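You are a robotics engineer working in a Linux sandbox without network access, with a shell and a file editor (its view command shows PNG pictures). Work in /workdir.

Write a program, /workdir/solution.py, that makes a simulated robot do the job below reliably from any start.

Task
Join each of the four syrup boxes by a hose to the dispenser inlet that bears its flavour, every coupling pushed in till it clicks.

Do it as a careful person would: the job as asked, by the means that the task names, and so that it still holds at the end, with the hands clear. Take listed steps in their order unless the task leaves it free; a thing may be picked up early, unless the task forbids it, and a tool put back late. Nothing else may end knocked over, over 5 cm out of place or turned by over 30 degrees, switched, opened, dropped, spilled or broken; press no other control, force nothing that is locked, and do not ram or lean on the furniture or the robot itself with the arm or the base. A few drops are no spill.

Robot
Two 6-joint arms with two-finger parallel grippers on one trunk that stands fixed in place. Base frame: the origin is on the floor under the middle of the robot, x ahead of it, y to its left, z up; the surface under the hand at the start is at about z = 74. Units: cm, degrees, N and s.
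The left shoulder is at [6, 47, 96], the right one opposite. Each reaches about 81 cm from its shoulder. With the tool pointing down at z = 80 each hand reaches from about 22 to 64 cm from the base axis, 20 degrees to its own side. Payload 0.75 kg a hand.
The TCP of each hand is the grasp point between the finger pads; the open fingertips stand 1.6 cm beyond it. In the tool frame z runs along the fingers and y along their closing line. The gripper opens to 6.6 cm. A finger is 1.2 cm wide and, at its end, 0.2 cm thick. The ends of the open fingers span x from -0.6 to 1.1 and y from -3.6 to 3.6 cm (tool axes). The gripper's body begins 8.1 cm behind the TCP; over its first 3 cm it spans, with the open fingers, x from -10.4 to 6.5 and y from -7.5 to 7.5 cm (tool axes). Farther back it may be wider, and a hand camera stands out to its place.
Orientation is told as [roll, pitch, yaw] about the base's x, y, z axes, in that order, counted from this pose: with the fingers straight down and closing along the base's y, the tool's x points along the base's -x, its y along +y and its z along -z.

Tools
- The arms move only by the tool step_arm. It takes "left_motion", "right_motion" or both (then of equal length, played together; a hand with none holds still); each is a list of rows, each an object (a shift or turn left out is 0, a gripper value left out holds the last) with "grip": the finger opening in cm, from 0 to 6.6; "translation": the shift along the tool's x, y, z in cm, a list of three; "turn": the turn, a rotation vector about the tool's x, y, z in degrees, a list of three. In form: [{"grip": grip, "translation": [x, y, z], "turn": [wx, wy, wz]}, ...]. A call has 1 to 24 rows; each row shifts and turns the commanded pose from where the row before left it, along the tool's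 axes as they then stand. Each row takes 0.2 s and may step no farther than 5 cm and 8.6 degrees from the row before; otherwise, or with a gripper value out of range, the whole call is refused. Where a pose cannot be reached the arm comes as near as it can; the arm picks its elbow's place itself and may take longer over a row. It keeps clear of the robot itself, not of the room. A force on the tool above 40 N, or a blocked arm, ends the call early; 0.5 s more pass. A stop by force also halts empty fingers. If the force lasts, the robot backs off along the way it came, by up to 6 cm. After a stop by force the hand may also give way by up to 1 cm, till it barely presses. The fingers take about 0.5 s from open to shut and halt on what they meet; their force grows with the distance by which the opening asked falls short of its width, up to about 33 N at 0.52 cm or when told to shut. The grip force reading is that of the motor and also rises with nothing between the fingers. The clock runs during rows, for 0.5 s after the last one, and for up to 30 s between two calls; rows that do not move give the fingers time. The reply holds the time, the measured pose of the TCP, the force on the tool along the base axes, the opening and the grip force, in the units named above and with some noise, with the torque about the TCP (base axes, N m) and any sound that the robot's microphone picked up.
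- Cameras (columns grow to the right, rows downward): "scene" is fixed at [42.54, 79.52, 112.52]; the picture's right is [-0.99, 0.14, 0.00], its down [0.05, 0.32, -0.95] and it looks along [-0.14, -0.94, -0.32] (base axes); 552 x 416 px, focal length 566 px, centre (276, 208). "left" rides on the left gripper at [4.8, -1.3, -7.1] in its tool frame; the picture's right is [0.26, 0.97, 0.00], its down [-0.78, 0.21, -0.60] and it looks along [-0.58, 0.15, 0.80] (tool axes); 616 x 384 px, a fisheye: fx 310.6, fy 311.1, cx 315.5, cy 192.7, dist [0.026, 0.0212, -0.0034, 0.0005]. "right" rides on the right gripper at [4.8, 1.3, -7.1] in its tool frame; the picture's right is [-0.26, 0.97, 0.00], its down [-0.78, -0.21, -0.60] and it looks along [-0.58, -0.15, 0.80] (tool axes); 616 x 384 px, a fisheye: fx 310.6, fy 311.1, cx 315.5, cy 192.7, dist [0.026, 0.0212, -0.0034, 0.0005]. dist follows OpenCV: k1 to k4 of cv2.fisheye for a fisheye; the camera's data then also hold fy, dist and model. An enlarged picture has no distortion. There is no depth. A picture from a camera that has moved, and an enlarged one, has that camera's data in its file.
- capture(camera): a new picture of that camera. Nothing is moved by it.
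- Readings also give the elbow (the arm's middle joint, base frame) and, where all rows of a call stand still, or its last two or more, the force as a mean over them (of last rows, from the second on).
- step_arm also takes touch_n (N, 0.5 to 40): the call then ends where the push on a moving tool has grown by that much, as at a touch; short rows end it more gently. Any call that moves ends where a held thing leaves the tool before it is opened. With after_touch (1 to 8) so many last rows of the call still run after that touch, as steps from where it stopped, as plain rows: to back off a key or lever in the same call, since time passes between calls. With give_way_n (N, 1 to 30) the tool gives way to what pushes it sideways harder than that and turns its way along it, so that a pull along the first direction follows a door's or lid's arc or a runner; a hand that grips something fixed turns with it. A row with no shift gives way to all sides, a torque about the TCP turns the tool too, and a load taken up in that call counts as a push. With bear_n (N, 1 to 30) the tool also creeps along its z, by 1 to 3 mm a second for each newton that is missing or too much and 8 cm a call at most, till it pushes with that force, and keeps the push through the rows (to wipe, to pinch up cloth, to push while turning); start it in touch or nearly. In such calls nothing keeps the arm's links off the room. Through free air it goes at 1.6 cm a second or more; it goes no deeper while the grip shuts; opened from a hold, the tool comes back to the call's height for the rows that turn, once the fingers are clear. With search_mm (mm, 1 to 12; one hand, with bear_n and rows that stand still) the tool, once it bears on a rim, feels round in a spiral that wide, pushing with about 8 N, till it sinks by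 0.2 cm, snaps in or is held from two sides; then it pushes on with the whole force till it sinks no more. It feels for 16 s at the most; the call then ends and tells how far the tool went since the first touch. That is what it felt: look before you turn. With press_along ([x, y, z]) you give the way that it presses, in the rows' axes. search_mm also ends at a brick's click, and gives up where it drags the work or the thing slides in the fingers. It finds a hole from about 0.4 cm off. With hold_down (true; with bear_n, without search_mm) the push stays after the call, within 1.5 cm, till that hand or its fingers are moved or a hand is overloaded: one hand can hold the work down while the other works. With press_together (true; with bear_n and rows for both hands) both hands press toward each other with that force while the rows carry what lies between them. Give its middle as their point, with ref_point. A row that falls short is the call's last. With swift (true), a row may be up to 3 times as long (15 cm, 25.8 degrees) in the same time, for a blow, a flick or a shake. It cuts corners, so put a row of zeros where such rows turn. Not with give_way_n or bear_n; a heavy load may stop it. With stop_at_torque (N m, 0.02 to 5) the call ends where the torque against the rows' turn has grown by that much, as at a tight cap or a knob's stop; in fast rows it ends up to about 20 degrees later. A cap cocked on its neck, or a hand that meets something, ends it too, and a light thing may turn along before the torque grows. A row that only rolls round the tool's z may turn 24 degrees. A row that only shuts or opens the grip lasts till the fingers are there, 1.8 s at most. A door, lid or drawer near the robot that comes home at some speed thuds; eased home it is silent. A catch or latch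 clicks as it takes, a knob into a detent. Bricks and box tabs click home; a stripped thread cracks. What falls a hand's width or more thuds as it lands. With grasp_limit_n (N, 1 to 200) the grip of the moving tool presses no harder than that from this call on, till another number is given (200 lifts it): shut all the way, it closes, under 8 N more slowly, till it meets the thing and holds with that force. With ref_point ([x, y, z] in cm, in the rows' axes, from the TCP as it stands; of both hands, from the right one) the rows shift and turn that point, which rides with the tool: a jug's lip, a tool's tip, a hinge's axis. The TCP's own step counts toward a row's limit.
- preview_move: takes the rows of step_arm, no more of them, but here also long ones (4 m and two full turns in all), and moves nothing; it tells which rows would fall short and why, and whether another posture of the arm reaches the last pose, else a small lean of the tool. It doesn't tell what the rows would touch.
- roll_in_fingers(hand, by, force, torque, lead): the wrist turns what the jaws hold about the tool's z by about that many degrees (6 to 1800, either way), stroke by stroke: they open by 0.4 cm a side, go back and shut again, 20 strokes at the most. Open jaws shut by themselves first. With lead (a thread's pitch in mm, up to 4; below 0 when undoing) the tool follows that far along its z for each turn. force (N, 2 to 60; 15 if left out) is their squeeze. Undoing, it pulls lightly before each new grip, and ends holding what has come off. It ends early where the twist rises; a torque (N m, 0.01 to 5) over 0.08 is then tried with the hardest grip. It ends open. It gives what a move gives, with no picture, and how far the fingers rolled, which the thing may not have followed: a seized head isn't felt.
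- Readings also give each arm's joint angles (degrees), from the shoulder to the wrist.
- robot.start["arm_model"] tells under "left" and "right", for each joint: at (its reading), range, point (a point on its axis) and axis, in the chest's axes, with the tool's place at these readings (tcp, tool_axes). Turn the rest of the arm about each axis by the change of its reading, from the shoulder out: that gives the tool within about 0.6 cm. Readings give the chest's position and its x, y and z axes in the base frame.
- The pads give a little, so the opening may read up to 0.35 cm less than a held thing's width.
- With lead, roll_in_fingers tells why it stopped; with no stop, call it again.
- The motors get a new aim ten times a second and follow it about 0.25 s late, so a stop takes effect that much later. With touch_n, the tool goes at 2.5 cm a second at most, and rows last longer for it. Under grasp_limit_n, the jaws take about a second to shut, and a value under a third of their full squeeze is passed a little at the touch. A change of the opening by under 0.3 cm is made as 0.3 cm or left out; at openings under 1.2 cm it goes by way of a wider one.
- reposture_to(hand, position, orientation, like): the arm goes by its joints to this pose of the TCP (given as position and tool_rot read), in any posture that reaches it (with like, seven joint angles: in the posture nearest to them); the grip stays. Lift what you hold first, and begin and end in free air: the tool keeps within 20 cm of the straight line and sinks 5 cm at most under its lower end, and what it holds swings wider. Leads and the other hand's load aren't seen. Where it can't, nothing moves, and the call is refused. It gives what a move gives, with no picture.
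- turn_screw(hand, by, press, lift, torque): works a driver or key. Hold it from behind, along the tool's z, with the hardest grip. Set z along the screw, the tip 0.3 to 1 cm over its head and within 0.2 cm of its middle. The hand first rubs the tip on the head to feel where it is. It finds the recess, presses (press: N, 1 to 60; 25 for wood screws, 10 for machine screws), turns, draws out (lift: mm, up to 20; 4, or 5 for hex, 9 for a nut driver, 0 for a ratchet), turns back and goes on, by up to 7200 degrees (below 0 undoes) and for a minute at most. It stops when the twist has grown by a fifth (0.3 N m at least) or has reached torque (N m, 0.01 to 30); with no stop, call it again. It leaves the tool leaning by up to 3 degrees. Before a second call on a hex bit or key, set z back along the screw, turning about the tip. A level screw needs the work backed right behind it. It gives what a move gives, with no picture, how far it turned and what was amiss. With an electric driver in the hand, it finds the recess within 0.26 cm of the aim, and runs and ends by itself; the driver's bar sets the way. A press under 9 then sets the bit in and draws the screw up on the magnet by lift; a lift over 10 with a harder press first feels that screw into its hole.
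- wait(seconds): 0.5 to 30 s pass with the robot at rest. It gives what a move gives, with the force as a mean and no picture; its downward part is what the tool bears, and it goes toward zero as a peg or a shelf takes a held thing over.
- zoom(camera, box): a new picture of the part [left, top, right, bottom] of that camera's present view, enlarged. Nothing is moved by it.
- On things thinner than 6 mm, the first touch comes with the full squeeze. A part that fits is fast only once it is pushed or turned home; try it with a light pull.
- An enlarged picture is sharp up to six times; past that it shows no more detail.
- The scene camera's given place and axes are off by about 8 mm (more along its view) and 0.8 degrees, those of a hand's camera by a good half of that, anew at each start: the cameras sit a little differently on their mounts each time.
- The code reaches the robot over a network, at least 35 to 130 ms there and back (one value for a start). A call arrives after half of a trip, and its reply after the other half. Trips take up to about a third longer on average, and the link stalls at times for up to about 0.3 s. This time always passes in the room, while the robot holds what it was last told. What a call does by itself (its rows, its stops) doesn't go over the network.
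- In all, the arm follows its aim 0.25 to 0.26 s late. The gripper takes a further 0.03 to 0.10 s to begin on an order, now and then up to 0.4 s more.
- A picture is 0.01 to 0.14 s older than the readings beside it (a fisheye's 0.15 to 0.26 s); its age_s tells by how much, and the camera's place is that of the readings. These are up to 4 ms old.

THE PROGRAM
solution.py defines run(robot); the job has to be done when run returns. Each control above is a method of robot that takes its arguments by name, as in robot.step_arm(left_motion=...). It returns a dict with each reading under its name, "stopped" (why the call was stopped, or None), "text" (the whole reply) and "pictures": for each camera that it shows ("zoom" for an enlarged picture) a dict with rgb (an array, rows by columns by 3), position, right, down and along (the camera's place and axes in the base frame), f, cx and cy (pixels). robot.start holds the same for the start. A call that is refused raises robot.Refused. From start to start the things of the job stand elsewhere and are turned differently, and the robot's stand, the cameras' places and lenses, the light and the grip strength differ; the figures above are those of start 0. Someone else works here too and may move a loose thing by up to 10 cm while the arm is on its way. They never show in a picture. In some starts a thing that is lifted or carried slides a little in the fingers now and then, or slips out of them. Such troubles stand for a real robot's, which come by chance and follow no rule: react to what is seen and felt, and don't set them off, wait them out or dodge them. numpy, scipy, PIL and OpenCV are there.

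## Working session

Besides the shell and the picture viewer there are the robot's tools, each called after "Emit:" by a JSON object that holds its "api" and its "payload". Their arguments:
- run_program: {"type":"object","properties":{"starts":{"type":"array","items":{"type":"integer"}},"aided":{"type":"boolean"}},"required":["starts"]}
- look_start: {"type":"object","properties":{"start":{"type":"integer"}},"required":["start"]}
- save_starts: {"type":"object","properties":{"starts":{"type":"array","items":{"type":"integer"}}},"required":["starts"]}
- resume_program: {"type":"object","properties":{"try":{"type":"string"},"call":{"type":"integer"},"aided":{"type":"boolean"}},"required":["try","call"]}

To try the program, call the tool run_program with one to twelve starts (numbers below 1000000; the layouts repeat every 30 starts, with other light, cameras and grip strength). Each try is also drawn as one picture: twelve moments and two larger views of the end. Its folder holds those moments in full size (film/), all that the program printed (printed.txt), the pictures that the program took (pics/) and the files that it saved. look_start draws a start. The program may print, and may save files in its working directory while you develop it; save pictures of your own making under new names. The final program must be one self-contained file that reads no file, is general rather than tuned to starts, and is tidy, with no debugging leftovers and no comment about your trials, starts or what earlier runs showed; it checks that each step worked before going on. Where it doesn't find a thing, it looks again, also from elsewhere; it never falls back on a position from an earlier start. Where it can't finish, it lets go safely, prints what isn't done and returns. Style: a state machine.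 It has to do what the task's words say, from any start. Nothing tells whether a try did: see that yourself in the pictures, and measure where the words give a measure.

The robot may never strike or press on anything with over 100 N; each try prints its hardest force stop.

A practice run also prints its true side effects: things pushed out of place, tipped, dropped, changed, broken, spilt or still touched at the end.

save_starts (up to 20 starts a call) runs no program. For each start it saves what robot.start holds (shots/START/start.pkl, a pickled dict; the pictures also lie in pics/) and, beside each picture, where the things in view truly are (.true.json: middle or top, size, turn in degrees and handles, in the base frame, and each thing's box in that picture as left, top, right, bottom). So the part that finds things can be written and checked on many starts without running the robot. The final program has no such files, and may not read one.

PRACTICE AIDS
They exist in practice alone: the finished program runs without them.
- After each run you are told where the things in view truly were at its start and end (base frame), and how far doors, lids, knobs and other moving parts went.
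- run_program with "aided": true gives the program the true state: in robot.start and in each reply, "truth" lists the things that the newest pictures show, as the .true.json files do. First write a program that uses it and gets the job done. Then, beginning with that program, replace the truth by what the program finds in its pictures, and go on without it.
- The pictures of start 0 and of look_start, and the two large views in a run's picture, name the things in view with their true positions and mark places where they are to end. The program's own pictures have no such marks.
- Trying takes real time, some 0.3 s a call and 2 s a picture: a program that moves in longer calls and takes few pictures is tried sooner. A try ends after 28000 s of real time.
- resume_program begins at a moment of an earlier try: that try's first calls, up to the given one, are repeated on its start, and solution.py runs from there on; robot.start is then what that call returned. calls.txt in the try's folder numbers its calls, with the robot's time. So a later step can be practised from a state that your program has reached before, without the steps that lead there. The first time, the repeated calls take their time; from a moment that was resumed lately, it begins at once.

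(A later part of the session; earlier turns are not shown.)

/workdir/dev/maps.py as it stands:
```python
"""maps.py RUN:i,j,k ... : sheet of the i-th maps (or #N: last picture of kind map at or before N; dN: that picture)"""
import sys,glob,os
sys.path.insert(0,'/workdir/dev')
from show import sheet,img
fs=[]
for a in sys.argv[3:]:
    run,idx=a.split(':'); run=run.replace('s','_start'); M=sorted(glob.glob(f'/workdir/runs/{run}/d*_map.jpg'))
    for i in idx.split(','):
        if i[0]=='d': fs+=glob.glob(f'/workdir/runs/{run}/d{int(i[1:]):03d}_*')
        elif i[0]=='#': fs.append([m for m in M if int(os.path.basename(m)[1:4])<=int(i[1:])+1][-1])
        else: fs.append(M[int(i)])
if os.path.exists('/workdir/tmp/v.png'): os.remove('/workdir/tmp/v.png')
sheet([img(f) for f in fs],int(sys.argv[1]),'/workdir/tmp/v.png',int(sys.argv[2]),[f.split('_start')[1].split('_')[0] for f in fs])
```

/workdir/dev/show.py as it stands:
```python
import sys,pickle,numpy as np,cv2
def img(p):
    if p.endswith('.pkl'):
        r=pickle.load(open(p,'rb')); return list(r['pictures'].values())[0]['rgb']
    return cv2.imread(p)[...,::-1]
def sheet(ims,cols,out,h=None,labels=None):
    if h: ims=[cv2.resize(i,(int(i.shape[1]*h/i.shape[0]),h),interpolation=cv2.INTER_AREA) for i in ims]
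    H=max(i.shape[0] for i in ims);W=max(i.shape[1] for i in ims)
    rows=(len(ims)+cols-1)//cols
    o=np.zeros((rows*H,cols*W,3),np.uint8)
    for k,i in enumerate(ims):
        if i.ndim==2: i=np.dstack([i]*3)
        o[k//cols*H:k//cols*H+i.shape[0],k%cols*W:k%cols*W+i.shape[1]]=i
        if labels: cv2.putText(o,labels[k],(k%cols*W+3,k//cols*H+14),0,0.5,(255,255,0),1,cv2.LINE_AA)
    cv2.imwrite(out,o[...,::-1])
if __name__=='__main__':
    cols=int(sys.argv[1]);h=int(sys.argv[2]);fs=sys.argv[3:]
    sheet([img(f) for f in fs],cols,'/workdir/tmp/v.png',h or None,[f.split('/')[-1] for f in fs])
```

View /workdir/tmp/v.png

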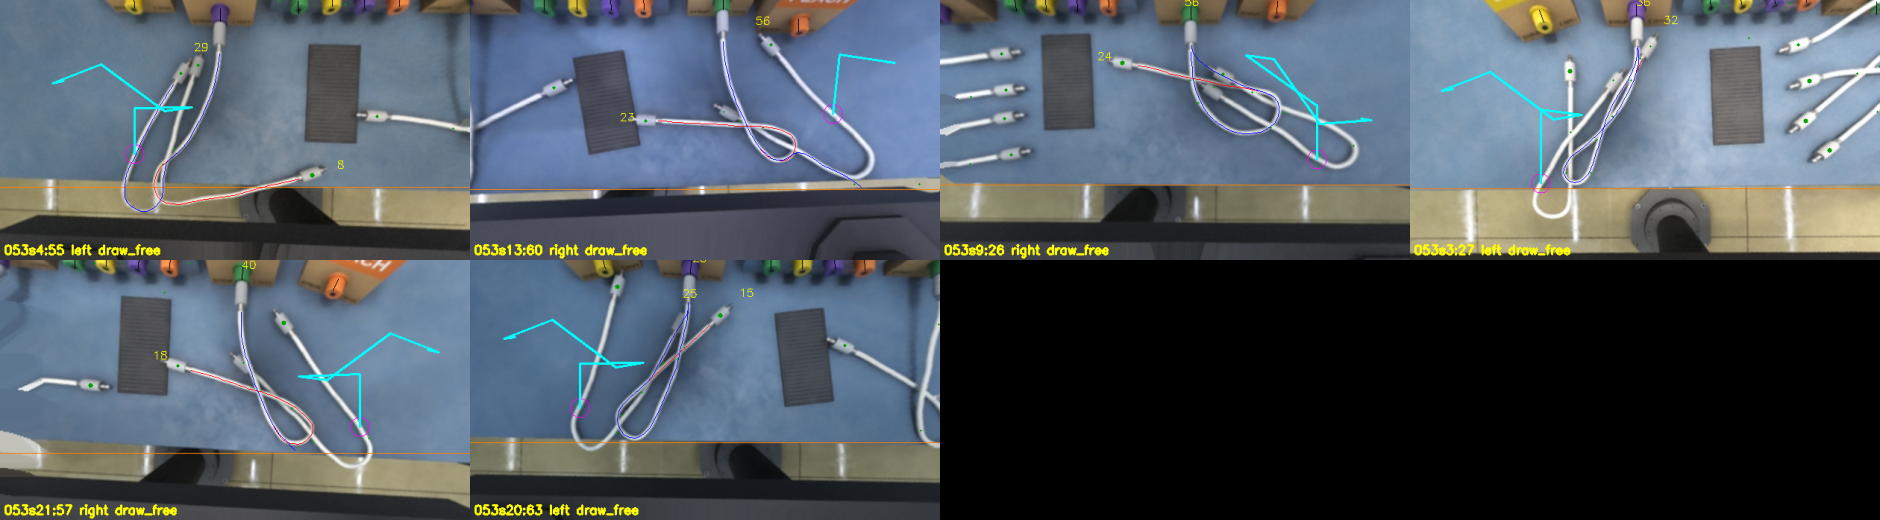

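Emit:
{"api": "run_program", "payload": {"starts": [4,9,23,16], "aided": true}}

```text
start 4: the program ran to its end; ended at 1072 s after 822 calls; force stops 0; side effects: none; picture: runs/054_start4/film.png
truly, at the start (base frame, cm): syrup hose middle [37.0, 37.4, 74.7]; hose coupling middle [27.8, 24.1, 74.9], turned 156.0 degrees; hose coupling middle [33.7, 21.6, 74.9], turned 159.0 degrees; syrup hose middle [42.8, 32.5, 74.7]; hose coupling middle [42.3, 16.0, 74.9], turned 7.0 degrees; hose coupling middle [49.8, 18.0, 74.9], turned 13.0 degrees; syrup hose middle [27.2, -15.2, 74.5]; hose coupling middle [26.3, 0.9, 74.9], turned 171.0 degrees; hose coupling middle [32.7, 0.0, 74.9], turned 170.0 degrees; syrup hose middle [38.0, -20.6, 74.5]; hose coupling middle [38.0, -4.4, 74.9], turned 168.0 degrees; hose coupling middle [44.2, -5.7, 74.9], turned 167.0 degrees; grape syrup box middle [60.7, 29.6, 79.7], turned -91.0 degrees; lemon syrup box middle [62.9, 43.5, 79.7], turned -90.0 degrees; drip mat middle [39.5, 9.8, 74.2], turned -91.0 degrees; syrup dispenser middle [62.9, 10.0, 89.0], turned -90.0 degrees
truly, at the end (base frame, cm): syrup hose middle [36.2, 27.9, 76.4]; hose coupling middle [49.9, 12.5, 78.2], turned 126.0 degrees; hose coupling middle [49.9, 43.5, 78.2], turned -91.0 degrees; syrup hose middle [34.0, 17.8, 76.0]; hose coupling middle [49.8, 7.5, 78.2], turned -94.0 degrees; hose coupling middle [47.7, 29.7, 78.2], turned 93.0 degrees; syrup hose middle [37.0, 4.2, 77.0]; hose coupling middle [49.9, -9.9, 78.2], turned 74.0 degrees; hose coupling middle [49.8, 17.5, 78.2], turned 86.0 degrees; syrup hose middle [35.3, -10.4, 76.7]; hose coupling middle [49.9, 2.5, 78.2], turned 91.0 degrees; hose coupling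 middle [49.6, -24.1, 78.2], turned 82.0 degrees; lemon syrup box middle [62.9, 43.5, 79.7], turned -90.0 degrees; grape syrup box middle [60.8, 29.6, 79.7], turned -91.0 degrees; peach syrup box middle [62.4, -25.6, 79.7], turned -97.0 degrees; drip mat middle [39.4, 9.7, 74.2], turned -91.0 degrees
rounds 15 setbacks 0 plugged 8

start 9: the program ran to its end; ended at 1257 s after 1058 calls; force stops 0; side effects: none; picture: runs/054_start9/film.png
truly, at the start (base frame, cm): syrup hose middle [28.7, 26.2, 74.5]; hose coupling middle [28.5, 10.1, 74.9], turned -171.0 degrees; hose coupling middle [34.8, 11.2, 74.9], turned -173.0 degrees; syrup hose middle [40.7, 27.3, 74.5]; hose coupling middle [39.5, 11.2, 74.9], turned -174.0 degrees; hose coupling middle [45.9, 12.0, 74.9], turned -176.0 degrees; syrup hose middle [38.5, -35.6, 74.6]; hose coupling middle [38.3, -19.8, 75.0], turned -121.0 degrees; hose coupling middle [44.2, -20.2, 75.0], turned -114.0 degrees; syrup hose middle [41.0, -25.5, 74.6]; hose coupling middle [31.8, -12.2, 74.9], turned -155.0 degrees; hose coupling middle [37.8, -9.7, 74.9], turned -159.0 degrees; drip mat middle [41.3, 1.4, 74.2], turned -87.0 degrees; grape syrup box middle [61.1, 20.1, 79.7], turned -87.0 degrees; mint syrup box middle [61.1, -20.2, 79.7], turned -89.0 degrees; syrup dispenser middle [62.9, 0.0, 89.0], turned -90.0 degrees
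truly, at the end (base frame, cm): syrup hose middle [35.9, 7.5, 76.3]; hose coupling middle [48.1, 19.3, 78.2], turned -91.0 degrees; hose coupling middle [50.0, -2.5, 78.2], turned 90.0 degrees; syrup hose middle [36.2, 18.0, 76.4]; hose coupling middle [49.9, 2.6, 78.2], turned 89.0 degrees; hose coupling middle [50.0, 33.5, 78.2], turned -91.0 degrees; syrup hose middle [35.1, -20.6, 76.7]; hose coupling middle [49.3, -34.2, 78.2], turned -98.0 degrees; hose coupling middle [49.8, -7.5, 78.2], turned -91.0 degrees; syrup hose middle [36.7, -6.4, 77.4]; hose coupling middle [48.1, -20.5, 78.2], turned 107.0 degrees; hose coupling middle [49.9, 7.5, 78.2], turned 90.0 degrees; peach syrup box middle [62.2, -35.1, 79.7], turned -94.0 degrees; lemon syrup box middle [63.0, 33.5, 79.7], turned -90.0 degrees
rounds 18 setbacks 0 plugged 8

start 23: the program ran to its end; ended at 921 s after 728 calls; force stops 0; side effects: none; picture: runs/054_start23/film.png
truly, at the start (base frame, cm): syrup hose middle [35.4, 34.8, 74.5]; hose coupling middle [33.8, 18.8, 74.9], turned -176.0 degrees; hose coupling middle [40.2, 19.4, 74.9], turned -178.0 degrees; syrup hose middle [50.6, 35.3, 74.5]; hose coupling middle [44.8, 20.3, 74.9], turned 169.0 degrees; hose coupling middle [51.1, 19.2, 74.9], turned 167.0 degrees; syrup hose middle [37.2, -23.0, 74.8]; hose coupling middle [30.4, -8.5, 74.9], turned 8.0 degrees; hose coupling middle [37.7, -6.5, 75.0], turned -108.0 degrees; syrup hose middle [39.1, -20.0, 74.8]; hose coupling middle [43.7, -4.7, 74.9], turned -26.0 degrees; hose coupling middle [48.7, -7.1, 74.9], turned -25.0 degrees; drip mat middle [42.7, 6.2, 74.2], turned -87.0 degrees; grape syrup box middle [67.9, 25.0, 79.7], turned -90.0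 degrees; mint syrup box middle [67.9, -15.0, 79.7], turned -90.0 degrees; syrup dispenser middle [67.9, 5.0, 89.0], turned -90.0 degrees
truly, at the end (base frame, cm): syrup hose middle [41.9, 13.5, 76.4]; hose coupling middle [55.0, 24.9, 78.2], turned 93.0 degrees; hose coupling middle [55.0, 2.5, 78.2], turned 90.0 degrees; syrup hose middle [41.0, 22.8, 76.4]; hose coupling middle [54.9, 7.5, 78.2], turned 92.0 degrees; hose coupling middle [54.7, 38.3, 78.2], turned 91.0 degrees; syrup hose middle [42.2, -0.7, 77.0]; hose coupling middle [55.0, -15.0, 78.2], turned 17.0 degrees; hose coupling middle [54.9, 12.5, 78.2], turned 86.0 degrees; syrup hose middle [39.8, -14.4, 77.5]; hose coupling middle [51.7, -28.1, 78.2], turned -80.0 degrees; hose coupling middle [54.8, -2.6, 78.2], turned 91.0 degrees
rounds 14 setbacks 1 plugged 8

start 16: the program ran to its end; ended at 1375 s after 1144 calls; force stops 0; side effects: none; picture: runs/054_start16/film.png
truly, at the start (base frame, cm): syrup hose middle [40.8, 33.4, 74.7]; hose coupling middle [34.3, 18.5, 74.9], turned 167.0 degrees; hose coupling middle [40.0, 17.4, 74.9], turned 167.0 degrees; syrup hose middle [47.1, 34.1, 74.6]; hose coupling middle [47.0, 17.9, 74.9], turned 8.0 degrees; hose coupling middle [53.1, 19.3, 74.9], turned 12.0 degrees; syrup hose middle [39.4, -25.8, 74.6]; hose coupling middle [33.2, -10.8, 74.9], turned 11.0 degrees; hose coupling middle [39.5, -9.8, 74.9], turned 13.0 degrees; syrup hose middle [46.1, -23.8, 74.7]; hose coupling middle [45.4, -8.1, 74.9], turned 171.0 degrees; hose coupling middle [50.8, -8.2, 74.9], turned 172.0 degrees; drip mat middle [42.8, 4.1, 74.2], turned -97.0 degrees; mint syrup box middle [65.4, -15.2, 79.7], turned -88.0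 degrees; syrup dispenser middle [67.9, 5.0, 89.0], turned -90.0 degrees
truly, at the end (base frame, cm): syrup hose middle [41.8, 13.7, 76.3]; hose coupling middle [54.8, 25.0, 78.2], turned -95.0 degrees; hose coupling middle [54.9, 2.5, 78.2], turned 90.0 degrees; syrup hose middle [40.6, 20.7, 76.6]; hose coupling middle [54.4, 36.8, 78.2], turned -60.0 degrees; hose coupling middle [54.8, 7.5, 78.2], turned -88.0 degrees; syrup hose middle [41.4, -1.0, 76.9]; hose coupling middle [52.4, -15.5, 78.2], turned 88.0 degrees; hose coupling middle [54.9, 12.5, 78.2], turned 88.0 degrees; syrup hose middle [41.0, -15.9, 77.3]; hose coupling middle [54.8, -28.5, 78.2], turned -89.0 degrees; hose coupling middle [54.8, -2.5, 78.2], turned -88.0 degrees; lemon syrup box middle [66.0, 42.7, 79.7], turned -63.0 degrees
rounds 21 setbacks 1 plugged 8
```

```bash
cd /workdir; python3 dev/sum.py 054; grep -h -A12 "lean_back *#" runs/054*/log.txt | grep -A12 "^\[" | cut -c1-140 | head -40
```

```text
== 054_start16
 | mb m1 R TUG#3 | mb m4 R OK | mi m6 R TUG#27 | mi m19 R TUG#32 | gb m3 L TUG#38 | gb m3 L OK | gi m11 L TUG#64 | mi m7 R TUG#70 | mi m29 L OK | gi m30 L !!go_to_coupling hoses no longer lie as they d #97 | gi m30 L pivot p4.1 OK | pb m0 R OK | pi m20 R TUG#142 | pi m31 R OK | lb m16 L TUG#166 | lb m4 L OK | li m29 L OK || PAIRS ['grb gri', 'leb lei', 'mib mii', 'peb pei'] #217
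== 054_start23
 | mb m4 R TUG#3 !!draw_free hose caught #7 | mb m1 R OK | gb m9 L TUG#27 | gb m9 L OK | mi m27 R shift | mi m38 L OK | gi m23 L OK | pb m4 R OK | pi m21 R pivot OK | lb m4 L OK | li m14 L pivot OK || PAIRS ['grb gri', 'leb lei', 'mib mii', 'peb pei'] #189
== 054_start4
 | mb m13 R TUG#3 | mb m13 R OK | gb m2 L TUG#28 | gb m4 L p3.9 OK | gi m9 L TUG#58 | mi m22 L pivot OK | gi m28 L OK | pb m4 R OK | pi m32 R TUG#132 | pi m30 R OK | lb m9 L OK | li m25 L OK || PAIRS ['grb gri', 'leb lei', 'mib mii', 'peb pei'] #209
== 054_start9
 | mb m3 R TUG#3 | mb m1 R OK | mi m24 R TUG#26 | mi m28 R TUG#31 | mi m26 R TUG#36 HASTEN#41 | pb m5 R OK | gb m9 L TUG#61 | gb m8 L OK | mi m35 R shift | mi m28 L pivot OK | gi m23 L OK | pi m22 R TUG#141 | pi m21 R OK | lb m4 L OK | li m31 L OK || PAIRS ['grb gri', 'leb lei', 'mib mii', 'peb pei'] #206
[814] go_to_coupling #99
  above 0 0 [-0.2 -2.   0. ] 0.52 #99
  lying [-0.93  1.98 -0.3 ] [-0.93  0.36 -0.  ] 0.79 #101
[824] pick #101
  lying [0.12 0.12 0.14] [-0.93  0.36 -0.01] 0.84 #102
   down [-0.65 -0.19  2.  ] [-6.1  2.8  2.2] #102
   down [-0.08 -0.19  1.33] [-6.6  1.5  2. ] #102
   down [ 0.23 -0.24  1.01] [-0.5  0.3  4.1] #102
   down [ 0.16 -0.17  0.64] [ 1.3 -1.6  1.5] #102
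   down [-0.02  0.05  0.16] [ 1.  -0.4  3.5] #102
  opening 1.68 #102
[836] lean_back #102
  rest 0.38 L([43.99 43.55 74.9 ] [-0.3  -0.95  0.  ]) 0 #102
  pivot 3.70 1.75 #102
   down [0.02 0.1  2.31] [ 0.8 -0.8  1.3] #102
   down [-0.22  0.13  1.7 ] [-0.5  1.6  2.5] #102
   down [-0.15  0.07  1.07] [-2.2  2.1  3.3] #102
   down [0.06 0.06 0.74] [-4.9  3.5  6.3] #102
   down [ 0.15 -0.05  0.46] [-6.3  4.  12.2] #102
[854] carry #102
  fit L([54.41  4.52 79.22] [ 0.99  0.01 -0.15]) 0.27 #103
  spot [-1.38  0.59  0.  ] None #103
  fit L([61.08  4.52 78.82] [ 0.99  0.13 -0.04]) 0.25 #104
  spot [2.94 2.12 0.  ] None #104
--
  plan 0.00 right L([ 53.06 -24.09  74.9 ] [-0.92 -0.38  0.  ]) Grasp(place=3.3, tilt=0, roll=-27, opening=2.5, backward=False, on_hose=Fals
  judge true 0.9  #121
[612] go_to_coupling #122
  above 0 0 [-0.   1.8  0. ] 0.79 #122
  lying [-1.29 -1.34 -0.36] [-0.89 -0.45  0.  ] 0.74 #124
[625] pick #124
  lying [ 0.01 -0.17  0.02] [-0.9  -0.44  0.01] 0.75 #125
   down [-0.54  0.76  2.36] [-3.9 -1.5 -0.9] #125
   down [-0.3   1.02  2.28] [-4.7 -1.4  1.8] #125
   down [-0.3   0.87  1.81] [-4.9 -4.5  1.8] #125
   down [-0.16  0.69  1.47] [-0.5 -0.4  2.3] #125
   down [-0.26  0.43  0.94] [-2.4 -0.5  2. ] #125
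   down [-0.17  0.19  0.46] [-3.1 -1.1  1.8] #125
--
[640] lean_back #125
```

```bash
cd /workdir; python3 dev/maps.py 4 250 054s16:#64,#97,#98,#166,#171,#195,#217; grep -E "guess|roll " runs/054_start16/log.txt | tail -6 | cut -c1-120; awk '/lemon.*box/{f=1} f' runs/054_start16/log.txt | grep -E "socket|stra|stro|PLUG" | head -24 | cut -c1-170
```

```text
  guess [ 0.06  0.17 -0.05] #154
  roll (np.float64(2.0957546657541632), np.float64(20.0)) place 3.36 tilt 25.34 #154
  guess [-1.74 -0.63 -0.34] #178
  roll (np.float64(0.0), np.float64(-0.0)) place 3.25 tilt 24.39 #178
  guess [-0.97  0.11  0.  ] #200
  roll (np.float64(0.7185984348415309), np.float64(-2.5)) place 3.34 tilt 33.42 #200
  socket L([55.35 38.08 77.82] [ 0.86  0.52 -0.01]) 0.92 tip -2.97 0.15 [-0.84 -0.38] #182
  socket L([55.42 37.98 77.88] [ 0.85  0.52 -0.01]) 0.95 tip -1.66 0.03 [-0.13  0.34] #184
  socket L([55.39 37.94 77.87] [ 0.85  0.52 -0.01]) 0.97 tip -1.10 0.03 [-0.23  0.15] #186
  socket L([55.42 37.92 77.87] [ 0.85  0.52 -0.01]) 0.94 tip -0.50 0.04 [0.09 0.01] #188
   straight 3 0.23 0.04 [-6.6  0.5  1.4] #188
   straight 6 0.47 0.06 [-8.3 -1.6  0. ] #188
   straight 9 0.58 0.06 [-13.3  -3.9  -1. ] #188
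   straight 12 0.86 0.10 [-10.6  -5.5  -2.2] #188
  socket L([55.53 37.87 77.87] [ 0.85  0.52 -0.01]) 0.99 tip 0.79 0.04 [-0.42  0.07] #190
   stroke 12 8 0.86 0.01 [-13.6  -3.9   1. ] 3 #190
   stroke 12 -8 1.13 0.03 [ 0.4 -8.6 -5.8] 3 #190
   stroke 12 8 1.03 0.04 [-18.9  -3.4   3.2] 3 #190
   stroke 12 -8 1.28 0.03 [-0.5 -8.4 -3.9] 3 #190
   stroke 14 8 1.35 0.07 [-17.4  -4.7   0.4] 3 #190
   stroke 14 -8 1.65 0.10 [ -0.3 -10.2  -6.4] 4 #190
PLUGGED ('lemon', 'box') #190
  socket L([56.48  8.35 77.94] [ 1.    0.06 -0.02]) 0.84 tip -2.45 0.35 [ 0.16 -0.15] #203
  socket L([56.42  8.29 77.89] [ 1.    0.06 -0.02]) 0.90 tip -2.16 0.54 [-0.55  0.11] #205
  socket L([56.45  8.25 77.96] [ 1.    0.06 -0.02]) 0.92 tip -1.05 0.28 [0.07 0.13] #207
  socket L([56.46  8.2  77.95] [ 1.    0.06 -0.02]) 0.98 tip -0.60 0.19 [-0.18  0.22] #209
  socket L([56.42  8.14 77.98] [ 1.    0.06 -0.02]) 0.94 tip -0.31 0.02 [ 0.1  -0.18] #211
   straight 3 0.20 0.09 [-7.6  6.6  1.5] #211
   straight 6 0.48 0.02 [-12.8   6.9   1.4] #211
   straight 9 0.77 0.05 [-13.9   4.6   1. ] #211
```

View /workdir/tmp/v.png

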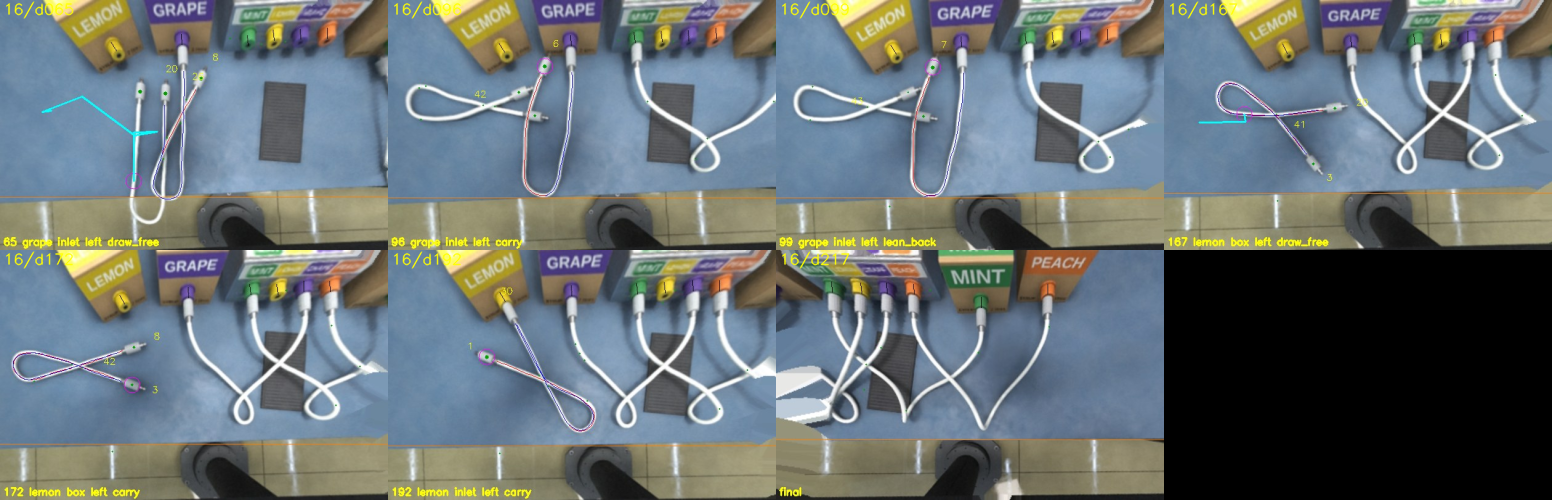

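```bash
cd /workdir; cp -r dev/parts dev/parts_054; cat dev/parts/b_vision.py; sed -n '/^class Hose(/,/^class HoseMap/p' dev/parts/d_map.py; awk 'length>130' dev/parts/*.py | grep -v "note(" | wc -l;  awk 'length>120' dev/parts/*.py | grep -v "note(" | wc -l; python3 -m pyflakes --version
```

```text
# ------------------------------------------------------------------ pictures and outline fitting

class Picture:
    """An image with the model of the camera that took it."""

    def __init__(self, data):
        self.rgb = data['rgb']
        self.size = np.array(self.rgb.shape[1::-1])
        self.eye = np.array(data['position'], float)
        self.axes = np.array([data['right'], data['down'], data['along']], float)
        self.focal = np.array([data['f'], data.get('fy', data['f'])])
        self.centre = np.array([data['cx'], data['cy']])
        self.fisheye = data['dist'] if data.get('model') == 'fisheye' else None
        self.log = np.log(cv2.GaussianBlur(self.rgb.astype('f4'), (0, 0), 0.8) + 15)
        self.clear = np.pad(np.ones(self.size[::-1] - 8, bool), 4)

    def project(self, points):
        local = (points - self.eye) @ self.axes.T
        sideways, ahead = local[..., :2], local[..., 2:]
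        if self.fisheye is None:
            return self.centre + self.focal * sideways / np.maximum(ahead, 1e-3)
        radius = np.linalg.norm(sideways, axis=-1, keepdims=True) + 1e-9
        angle = np.arctan2(radius, ahead)
        bent = angle * np.polyval([*self.fisheye[::-1], 1], angle ** 2)
        return self.centre + self.focal * sideways * bent / radius

    def ray(self, pixels):
        sideways = (np.asarray(pixels) - self.centre) / self.focal
        bent = np.linalg.norm(sideways, axis=-1, keepdims=True) + 1e-9
        angle = np.arctan(bent)
        for _ in range(0 if self.fisheye is None else 6):
            angle = bent / np.polyval([*self.fisheye[::-1], 1], angle ** 2)
        return np.concatenate([sideways / bent * np.sin(angle), np.cos(angle)], -1) @ self.axes

    def point(self, pixels, height):
        """Where the rays of these pixels come down to a height."""
        rays = self.ray(pixels)
        return self.eye + rays * (self.eye[2] - height) / np.maximum(-rays[..., 2:], 0.05)

    def shows(self, pixels):
        column, row = np.moveaxis(np.clip(pixels, 0, self.size - 1).astype(int), -1, 0)
        return self.clear[row, column]

    def leave_out(self, fingers, pose):
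        """Marks the pixels that show the fingers."""
        pixels = np.indices(self.size).T + 0.5
        self.clear &= ~fingers.hide(pose.to_tool(self.eye), self.ray(pixels) @ pose.axes)

    def heighten_colours(self):
        """Lets edges between grey and coloured things count for more than those of mere shading."""
        self.log += 1.5 * (self.log - self.log.mean(2, keepdims=True))

    def pixels_per_cm(self, point):
        return np.linalg.norm(self.project(point + 0.1 * self.axes[0]) - self.project(point)) * 10


def sample(image, pixels):
    """Values of an image at a two-dimensional array of places."""
    return cv2.remap(image, (pixels - 0.5).astype('f4'), None, cv2.INTER_LINEAR, borderMode=cv2.BORDER_REPLICATE)


@dataclass
class Lathe:
    """A turned shape, given by pairs (distance from its front end, radius)."""
    middle: float
    profile: list
    rims: list
    flanks: list

    def hides(self, line, eye, points):
        """Which of the points lie behind this shape as seen from the eye."""
        steps = np.r_[0.03, np.arange(0.06, 7, 0.07)][:, None]
        local = (points[:, None] + steps * unit(eye - points)[:, None] - line.origin) @ axes_along(line.axis).T
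        lengths, radii = np.array(self.profile).T
        radius = np.interp(local[..., 0], lengths + 1e-6 * np.arange(len(lengths)), radii, left=0, right=0)
        return (np.hypot(local[..., 1], local[..., 2]) < radius - 0.004).any(1)

    def outline(self, line, eye):
        """Points of the visible edges, and the edges' directions there."""
        frame = axes_along(line.axis)
        seen_from = frame @ (eye - line.origin)
        facing = np.arctan2(seen_from[2], seen_from[1])
        rows = []
        around = facing + (np.arange(40) + 0.5) * np.pi / 20
        for length, radius in self.rims:
            rows += [(length, radius * np.cos(a), radius * np.sin(a), 0, -np.sin(a), np.cos(a)) for a in around]
        for first, last, radius in self.flanks:
            half = np.arccos(min(1, radius / np.hypot(*seen_from[1:])))
            for a, length in itertools.product((facing - half, facing + half), np.arange(first, last, 0.12)):
                rows.append((length, radius * np.cos(a), radius * np.sin(a), 1, 0, 0))
        rows = np.array(rows)
        points, tangents = line.origin + rows[:, :3] @ frame, rows[:, 3:] @ frame
        visible = ~self.hides(line, eye, points)
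        return points[visible], tangents[visible]


SOCKET = Lathe(middle=1.1,
               profile=[(0, 1.15), (0.1, 1.25), (1.8, 1.25), (1.8, 1.49), (2.2, 1.49)],
               rims=[(0, 0.52), (0, 1.15), (0.1, 1.25), (1.8, 1.25), (1.8, 1.49), (2.2, 1.49)],
               flanks=[(0.2, 1.8, 1.25)])
COUPLING = Lathe(middle=3.1,
                 profile=[(0, 0.29), (0.12, 0.385), (1.48, 0.385), (1.48, 0.8), (1.58, 0.9), (4.59, 0.9), (4.69, 0.8),
                          (4.69, 0.6), (5.7, 0.53), (5.7, 0.4), (6.7, 0.4)],
                 rims=[(0.12, 0.385), (1.58, 0.9), (4.59, 0.9), (4.69, 0.8), (5.7, 0.53)],
                 flanks=[(1.64, 2.05, 0.9), (2.2, 4.1, 0.92), (4.2, 4.59, 0.9)])
SOCKET_LENGTH = 2.2
STEM_LENGTH = 1.48
COUPLING_LENGTH = 5.7


class Fingers:
    """The two fingers as the hand's camera sees them, in the tool's axes."""
    # One finger, shut: its knuckle, down its rear edge, across its tip and up its front edge.
    CORNERS = np.array([(1.8, 6, -2.7), (1.8, 2.05, -2.7), (1.45, 1.53, -1.47), (0.8, 0.18, 1.66),
                        (0.63, 0.02, 1.67), (-0.19, 0.02, 1.67), (-1.25, 0.31, -1.44)])
    middle = 0.0

    def __init__(self, opening):
        self.corners = {side: (self.CORNERS + opening / 2 * Y) * [1, side, 1] for side in (1, -1)}

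    def outline(self, line, eye):
        edges = [(corners[i], corners[i + 1]) for corners in self.corners.values() for i in (2, 4, 5)]
        rows = np.array([(a + along * unit(b - a), unit(b - a)) for a, b in edges
                         for along in np.arange(0.1, np.linalg.norm(b - a) - 0.05, 0.12)]) @ axes_along(line.axis)
        return line.origin + rows[:, 0], rows[:, 1]

    def hide(self, eye, rays):
        hidden = False
        for side, corners in self.corners.items():
            normals = -side * unit(np.cross(corners[:-1] - eye, corners[1:] - eye))
            knuckle, _, rear, _, tip, front = np.moveaxis(rays @ normals.T > -0.012, -1, 0)
            hidden = hidden | (knuckle | rear) & tip & front
        return hidden


# The share of an outline that has to meet edges for a fit to count.
LEAST_SHARE = 0.5


def edge_normals(picture, points, tangents):
    pixels = picture.project(points)
    along = unit(picture.project(points + 0.01 * tangents) - pixels)
    return pixels, np.c_[-along[:, 1], along[:, 0]]


def likely_lines(picture, shape, guess, shifts, axes, blur):
    """The shifted and turned guesses whose outlines agree best with the picture's edges, the best first."""
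    middle = guess.at(shape.middle)
    sigma = blur * picture.pixels_per_cm(middle)
    smooth = cv2.GaussianBlur(picture.log, (0, 0), max(0.5, sigma / 3))
    dx, dy = (cv2.Sobel(smooth, -1, *order, scale=sigma / 8) for order in ((1, 0), (0, 1)))
    tensor = np.dstack([(dx * dx - dy * dy).sum(2), 2 * (dx * dy).sum(2), (dx * dx + dy * dy).sum(2)])
    tensor = cv2.GaussianBlur(tensor[..., :2] / (tensor[..., 2:] + 0.015) * picture.clear[..., None], (0, 0), sigma)
    tensor -= cv2.GaussianBlur(tensor, (0, 0), 3 * sigma)
    found = []
    for axis in axes:
        line = Line(middle - shape.middle * axis, axis)
        points, tangents = (part[::2] for part in shape.outline(line, picture.eye))
        nx, ny = edge_normals(picture, points, tangents)[1].T
        pixels = picture.project(points + shifts[:, None])
        scores = sample(tensor, pixels).reshape(len(shifts), -1) @ np.c_[nx * nx - ny * ny, 2 * nx * ny].ravel() / len(points)
        best = []
        for i in np.argsort(-scores)[:100]:
            if len(best) < 3 and all(np.linalg.norm(shifts[i] - shifts[j]) > 8 * blur for j in best):
                best.append(i)
        found += [(scores[i], line.shifted(shifts[i])) for i in best]
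    return [line for _, line in sorted(found, key=lambda item: -item[0])]


def nearest_edges(picture, pixels, normals, reach):
    """For each pixel the offset of the clearest edge nearby along its normal, and whether there is one."""
    offsets = np.arange(-reach - 2, reach + 2.1, 0.5)
    across = pixels[:, None] + normals[:, None] * offsets[:, None]
    along = normals[:, None, ::-1] * [2, -2]
    values = sum(sample(picture.log, across + side * along) for side in (-1, 0, 1)) / 3
    slope, offsets = np.linalg.norm(values[:, 4:] - values[:, :-4], axis=2), offsets[3:-3]
    before, here, after = slope[:, :-2], slope[:, 1:-1], slope[:, 2:]
    merit = ((here > before) & (here >= after)) * np.minimum(here, 0.3) * np.exp(-(offsets / reach) ** 2)
    best = np.arange(len(pixels)), merit.argmax(1)
    fraction = 0.25 * (after - before)[best] / np.maximum((2 * here - before - after)[best], 1e-6)
    return offsets[best[1]] + fraction, (merit[best] > 0) & (here[best] > 0.05)


def refine(picture, shape, line, fixed_axis=False, covered=None):
    """Fits the shape's outline to the edges; returns its line and the share of the outline that met one."""
    scale = picture.pixels_per_cm(line.at(1))
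    damping = np.diag([2, 2, 2] + [1e9 if fixed_axis else 50] * 2)
    share = 0.0
    for reach in np.maximum(np.array([0.14, 0.1, 0.07, 0.05, 0.035, 0.025, 0.025]) * scale, 2):
        points, tangents = shape.outline(line, picture.eye)
        usable = picture.shows(picture.project(points))
        if covered is not None:
            usable &= ~covered(points)
        if usable.sum() < 0.35 * len(points):
            return line, 0.0
        points = points[usable]
        pixels, normals = edge_normals(picture, points, tangents[usable])
        offsets, present = nearest_edges(picture, pixels, normals, reach)
        pivots = axes_along(line.axis)[1:]
        moves = [*np.eye(3), *(np.cross(pivot, points - line.origin) for pivot in pivots)]
        slopes = np.array([((picture.project(points + 1e-3 * move) - pixels) * normals).sum(1) for move in moves]) * 1e3
        change = np.zeros(5)
        for _ in range(6):
            misses = offsets - change @ slopes
            weighted = slopes * present / (1 + (misses / max(reach / 4, 0.6)) ** 2)
            change = np.linalg.solve(weighted @ slopes.T + damping, weighted @ offsets)
        line = Line(line.origin + change[:3], turn(change[3:] @ pivots) @ line.axis)
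        share = np.mean(present & (np.abs(misses) < 1))
    return line, share


def locate(picture, shape, guess, shifts, axes, blur=0.07, **options):
    """The best fit of the shape among the shifts and axes around the guess, and its share of met edges."""
    best = guess, 0.0
    for count, start in enumerate(likely_lines(picture, shape, guess, shifts, axes, blur)[:12]):
        best = max(best, refine(picture, shape, start, **options), key=lambda fit: fit[1])
        if count >= 2 and best[1] > 0.75:
            break
    # A fit that is only half good has often taken one rim for the next, or a groove for the flank.
    sight = unit(best[0].at(shape.middle) - picture.eye)
    for along, deeper in [(0.15, 0), (-0.15, 0), (0, -0.7), (0, 0.7), (0.3, 0), (-0.3, 0), (0, -1.4), (0, 1.4),
                          (0.6, 0), (-0.6, 0), (0.15, -0.7), (-0.15, -0.7), (0.15, 0), (-0.15, 0)]:
        if 0.35 < best[1] < 0.75:
            axis = guess.axis if deeper else best[0].axis
            start = Line(best[0].at(shape.middle) + (along - shape.middle) * axis + deeper * sight, axis)
            best = max(best, refine(picture, shape, start, **options), key=lambda fit: fit[1])
    return best


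def shifts_in_view(picture, point, sideways, deep):
    """Shifts of a point: finely across the line of sight, coarsely along it."""
    across = np.arange(-sideways, sideways + 1e-6, 0.1)
    return grid(np.arange(-deep, deep + 1e-6, 0.5), across, across) @ axes_along(unit(point - picture.eye))


def axes_near(axis, yaws=(0,), pitches=(0,)):
    _, left, up = axes_along(axis)
    return [turn(np.radians(yaw * up + pitch * left)) @ axis for yaw in yaws for pitch in pitches]


# ------------------------------------------------------------------ sockets

# Colours as log(red / green), log(blue / green).
FLAVOURS = {'lemon': (0.17, -1.5), 'grape': (0.3, 0.85), 'mint': (-0.9, -0.4), 'peach': (0.65, -0.8)}


def colour_likeness(picture, flavour):
    colour = np.array(FLAVOURS[flavour], 'f4')
    chroma = (picture.log[..., ::2] - picture.log[..., 1:2]) / (colour @ colour)
    return np.clip(chroma @ colour - 1.5 * np.abs(chroma @ (colour[::-1] * [1, -1])), 0, 1).astype('f4') * picture.clear


def colour_spots(picture, flavour, pixels_per_cm, least):
    """The pixels of the socket-sized spots of a flavour's colour, the clearest first."""
    likeness = colour_likeness(picture, flavour)
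    inner, outer = (cv2.GaussianBlur(likeness, (0, 0), width * pixels_per_cm) for width in (0.8, 1.6))
    contrast = inner - outer
    peaks = np.argwhere((contrast > least) & (contrast == ndimage.maximum_filter(contrast, int(3 * pixels_per_cm))))
    return [peak[::-1] + 0.5 for peak in sorted(peaks, key=lambda peak: -contrast[tuple(peak)])]


def fit_socket(picture, flavour, middle, axis, yaws, deep):
    """The socket of this flavour whose middle lies near the given one, or None."""
    level = unit(axis * LEVEL)
    line, share = locate(picture, SOCKET, Line(middle - SOCKET.middle * level, level),
                         shifts_in_view(picture, middle, 1.5, deep), axes_near(level, yaws, (-4, 4)))
    note('  fit', line, share)
    face = line.origin + 0.85 * np.array([heading(a) for a in np.arange(0, 6.2, 0.3)])[:, [2, 0, 1]] @ axes_along(line.axis)
    coloured = np.median(sample(colour_likeness(picture, flavour), picture.project(face[None]))) > 0.2
    return line if coloured and share > LEAST_SHARE else None

class Hose(NamedTuple):
    """A way that a hose may run, in steps of 1 cm, from one coupling to the other."""
    start: Line
    path: np.ndarray
    end: Line
    cost: float

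    @property
    def apex(self):
        """The index of the middle of its bend."""
        return np.linalg.norm(self.path - (self.path[0] + self.path[-1]) / 2, axis=1).argmax()

    def hangs(self, edge):
        """Whether the way leaves the table before the hose's end."""
        return self.path[-1, 0] < edge + 1 and len(self.path) < HOSE_LENGTH - 7

    def dearer(self, by):
        return self._replace(cost=self.cost + by)


class Front(NamedTuple):
    """The ends of the cheapest ways of one length along a hose, and which ends of the front before they go on from."""
    points: np.ndarray
    angles: np.ndarray
    costs: np.ndarray
    parents: np.ndarray


def path_through(fronts, index):
    """The way that leads to this end of the last front."""
    path = []
    for front in fronts[::-1]:
        path.append(front.points[index])
        index = front.parents[index]
    return np.array(path[::-1])


class HoseMap(Map):
25
88
python3.13: No module named pyflakes
```

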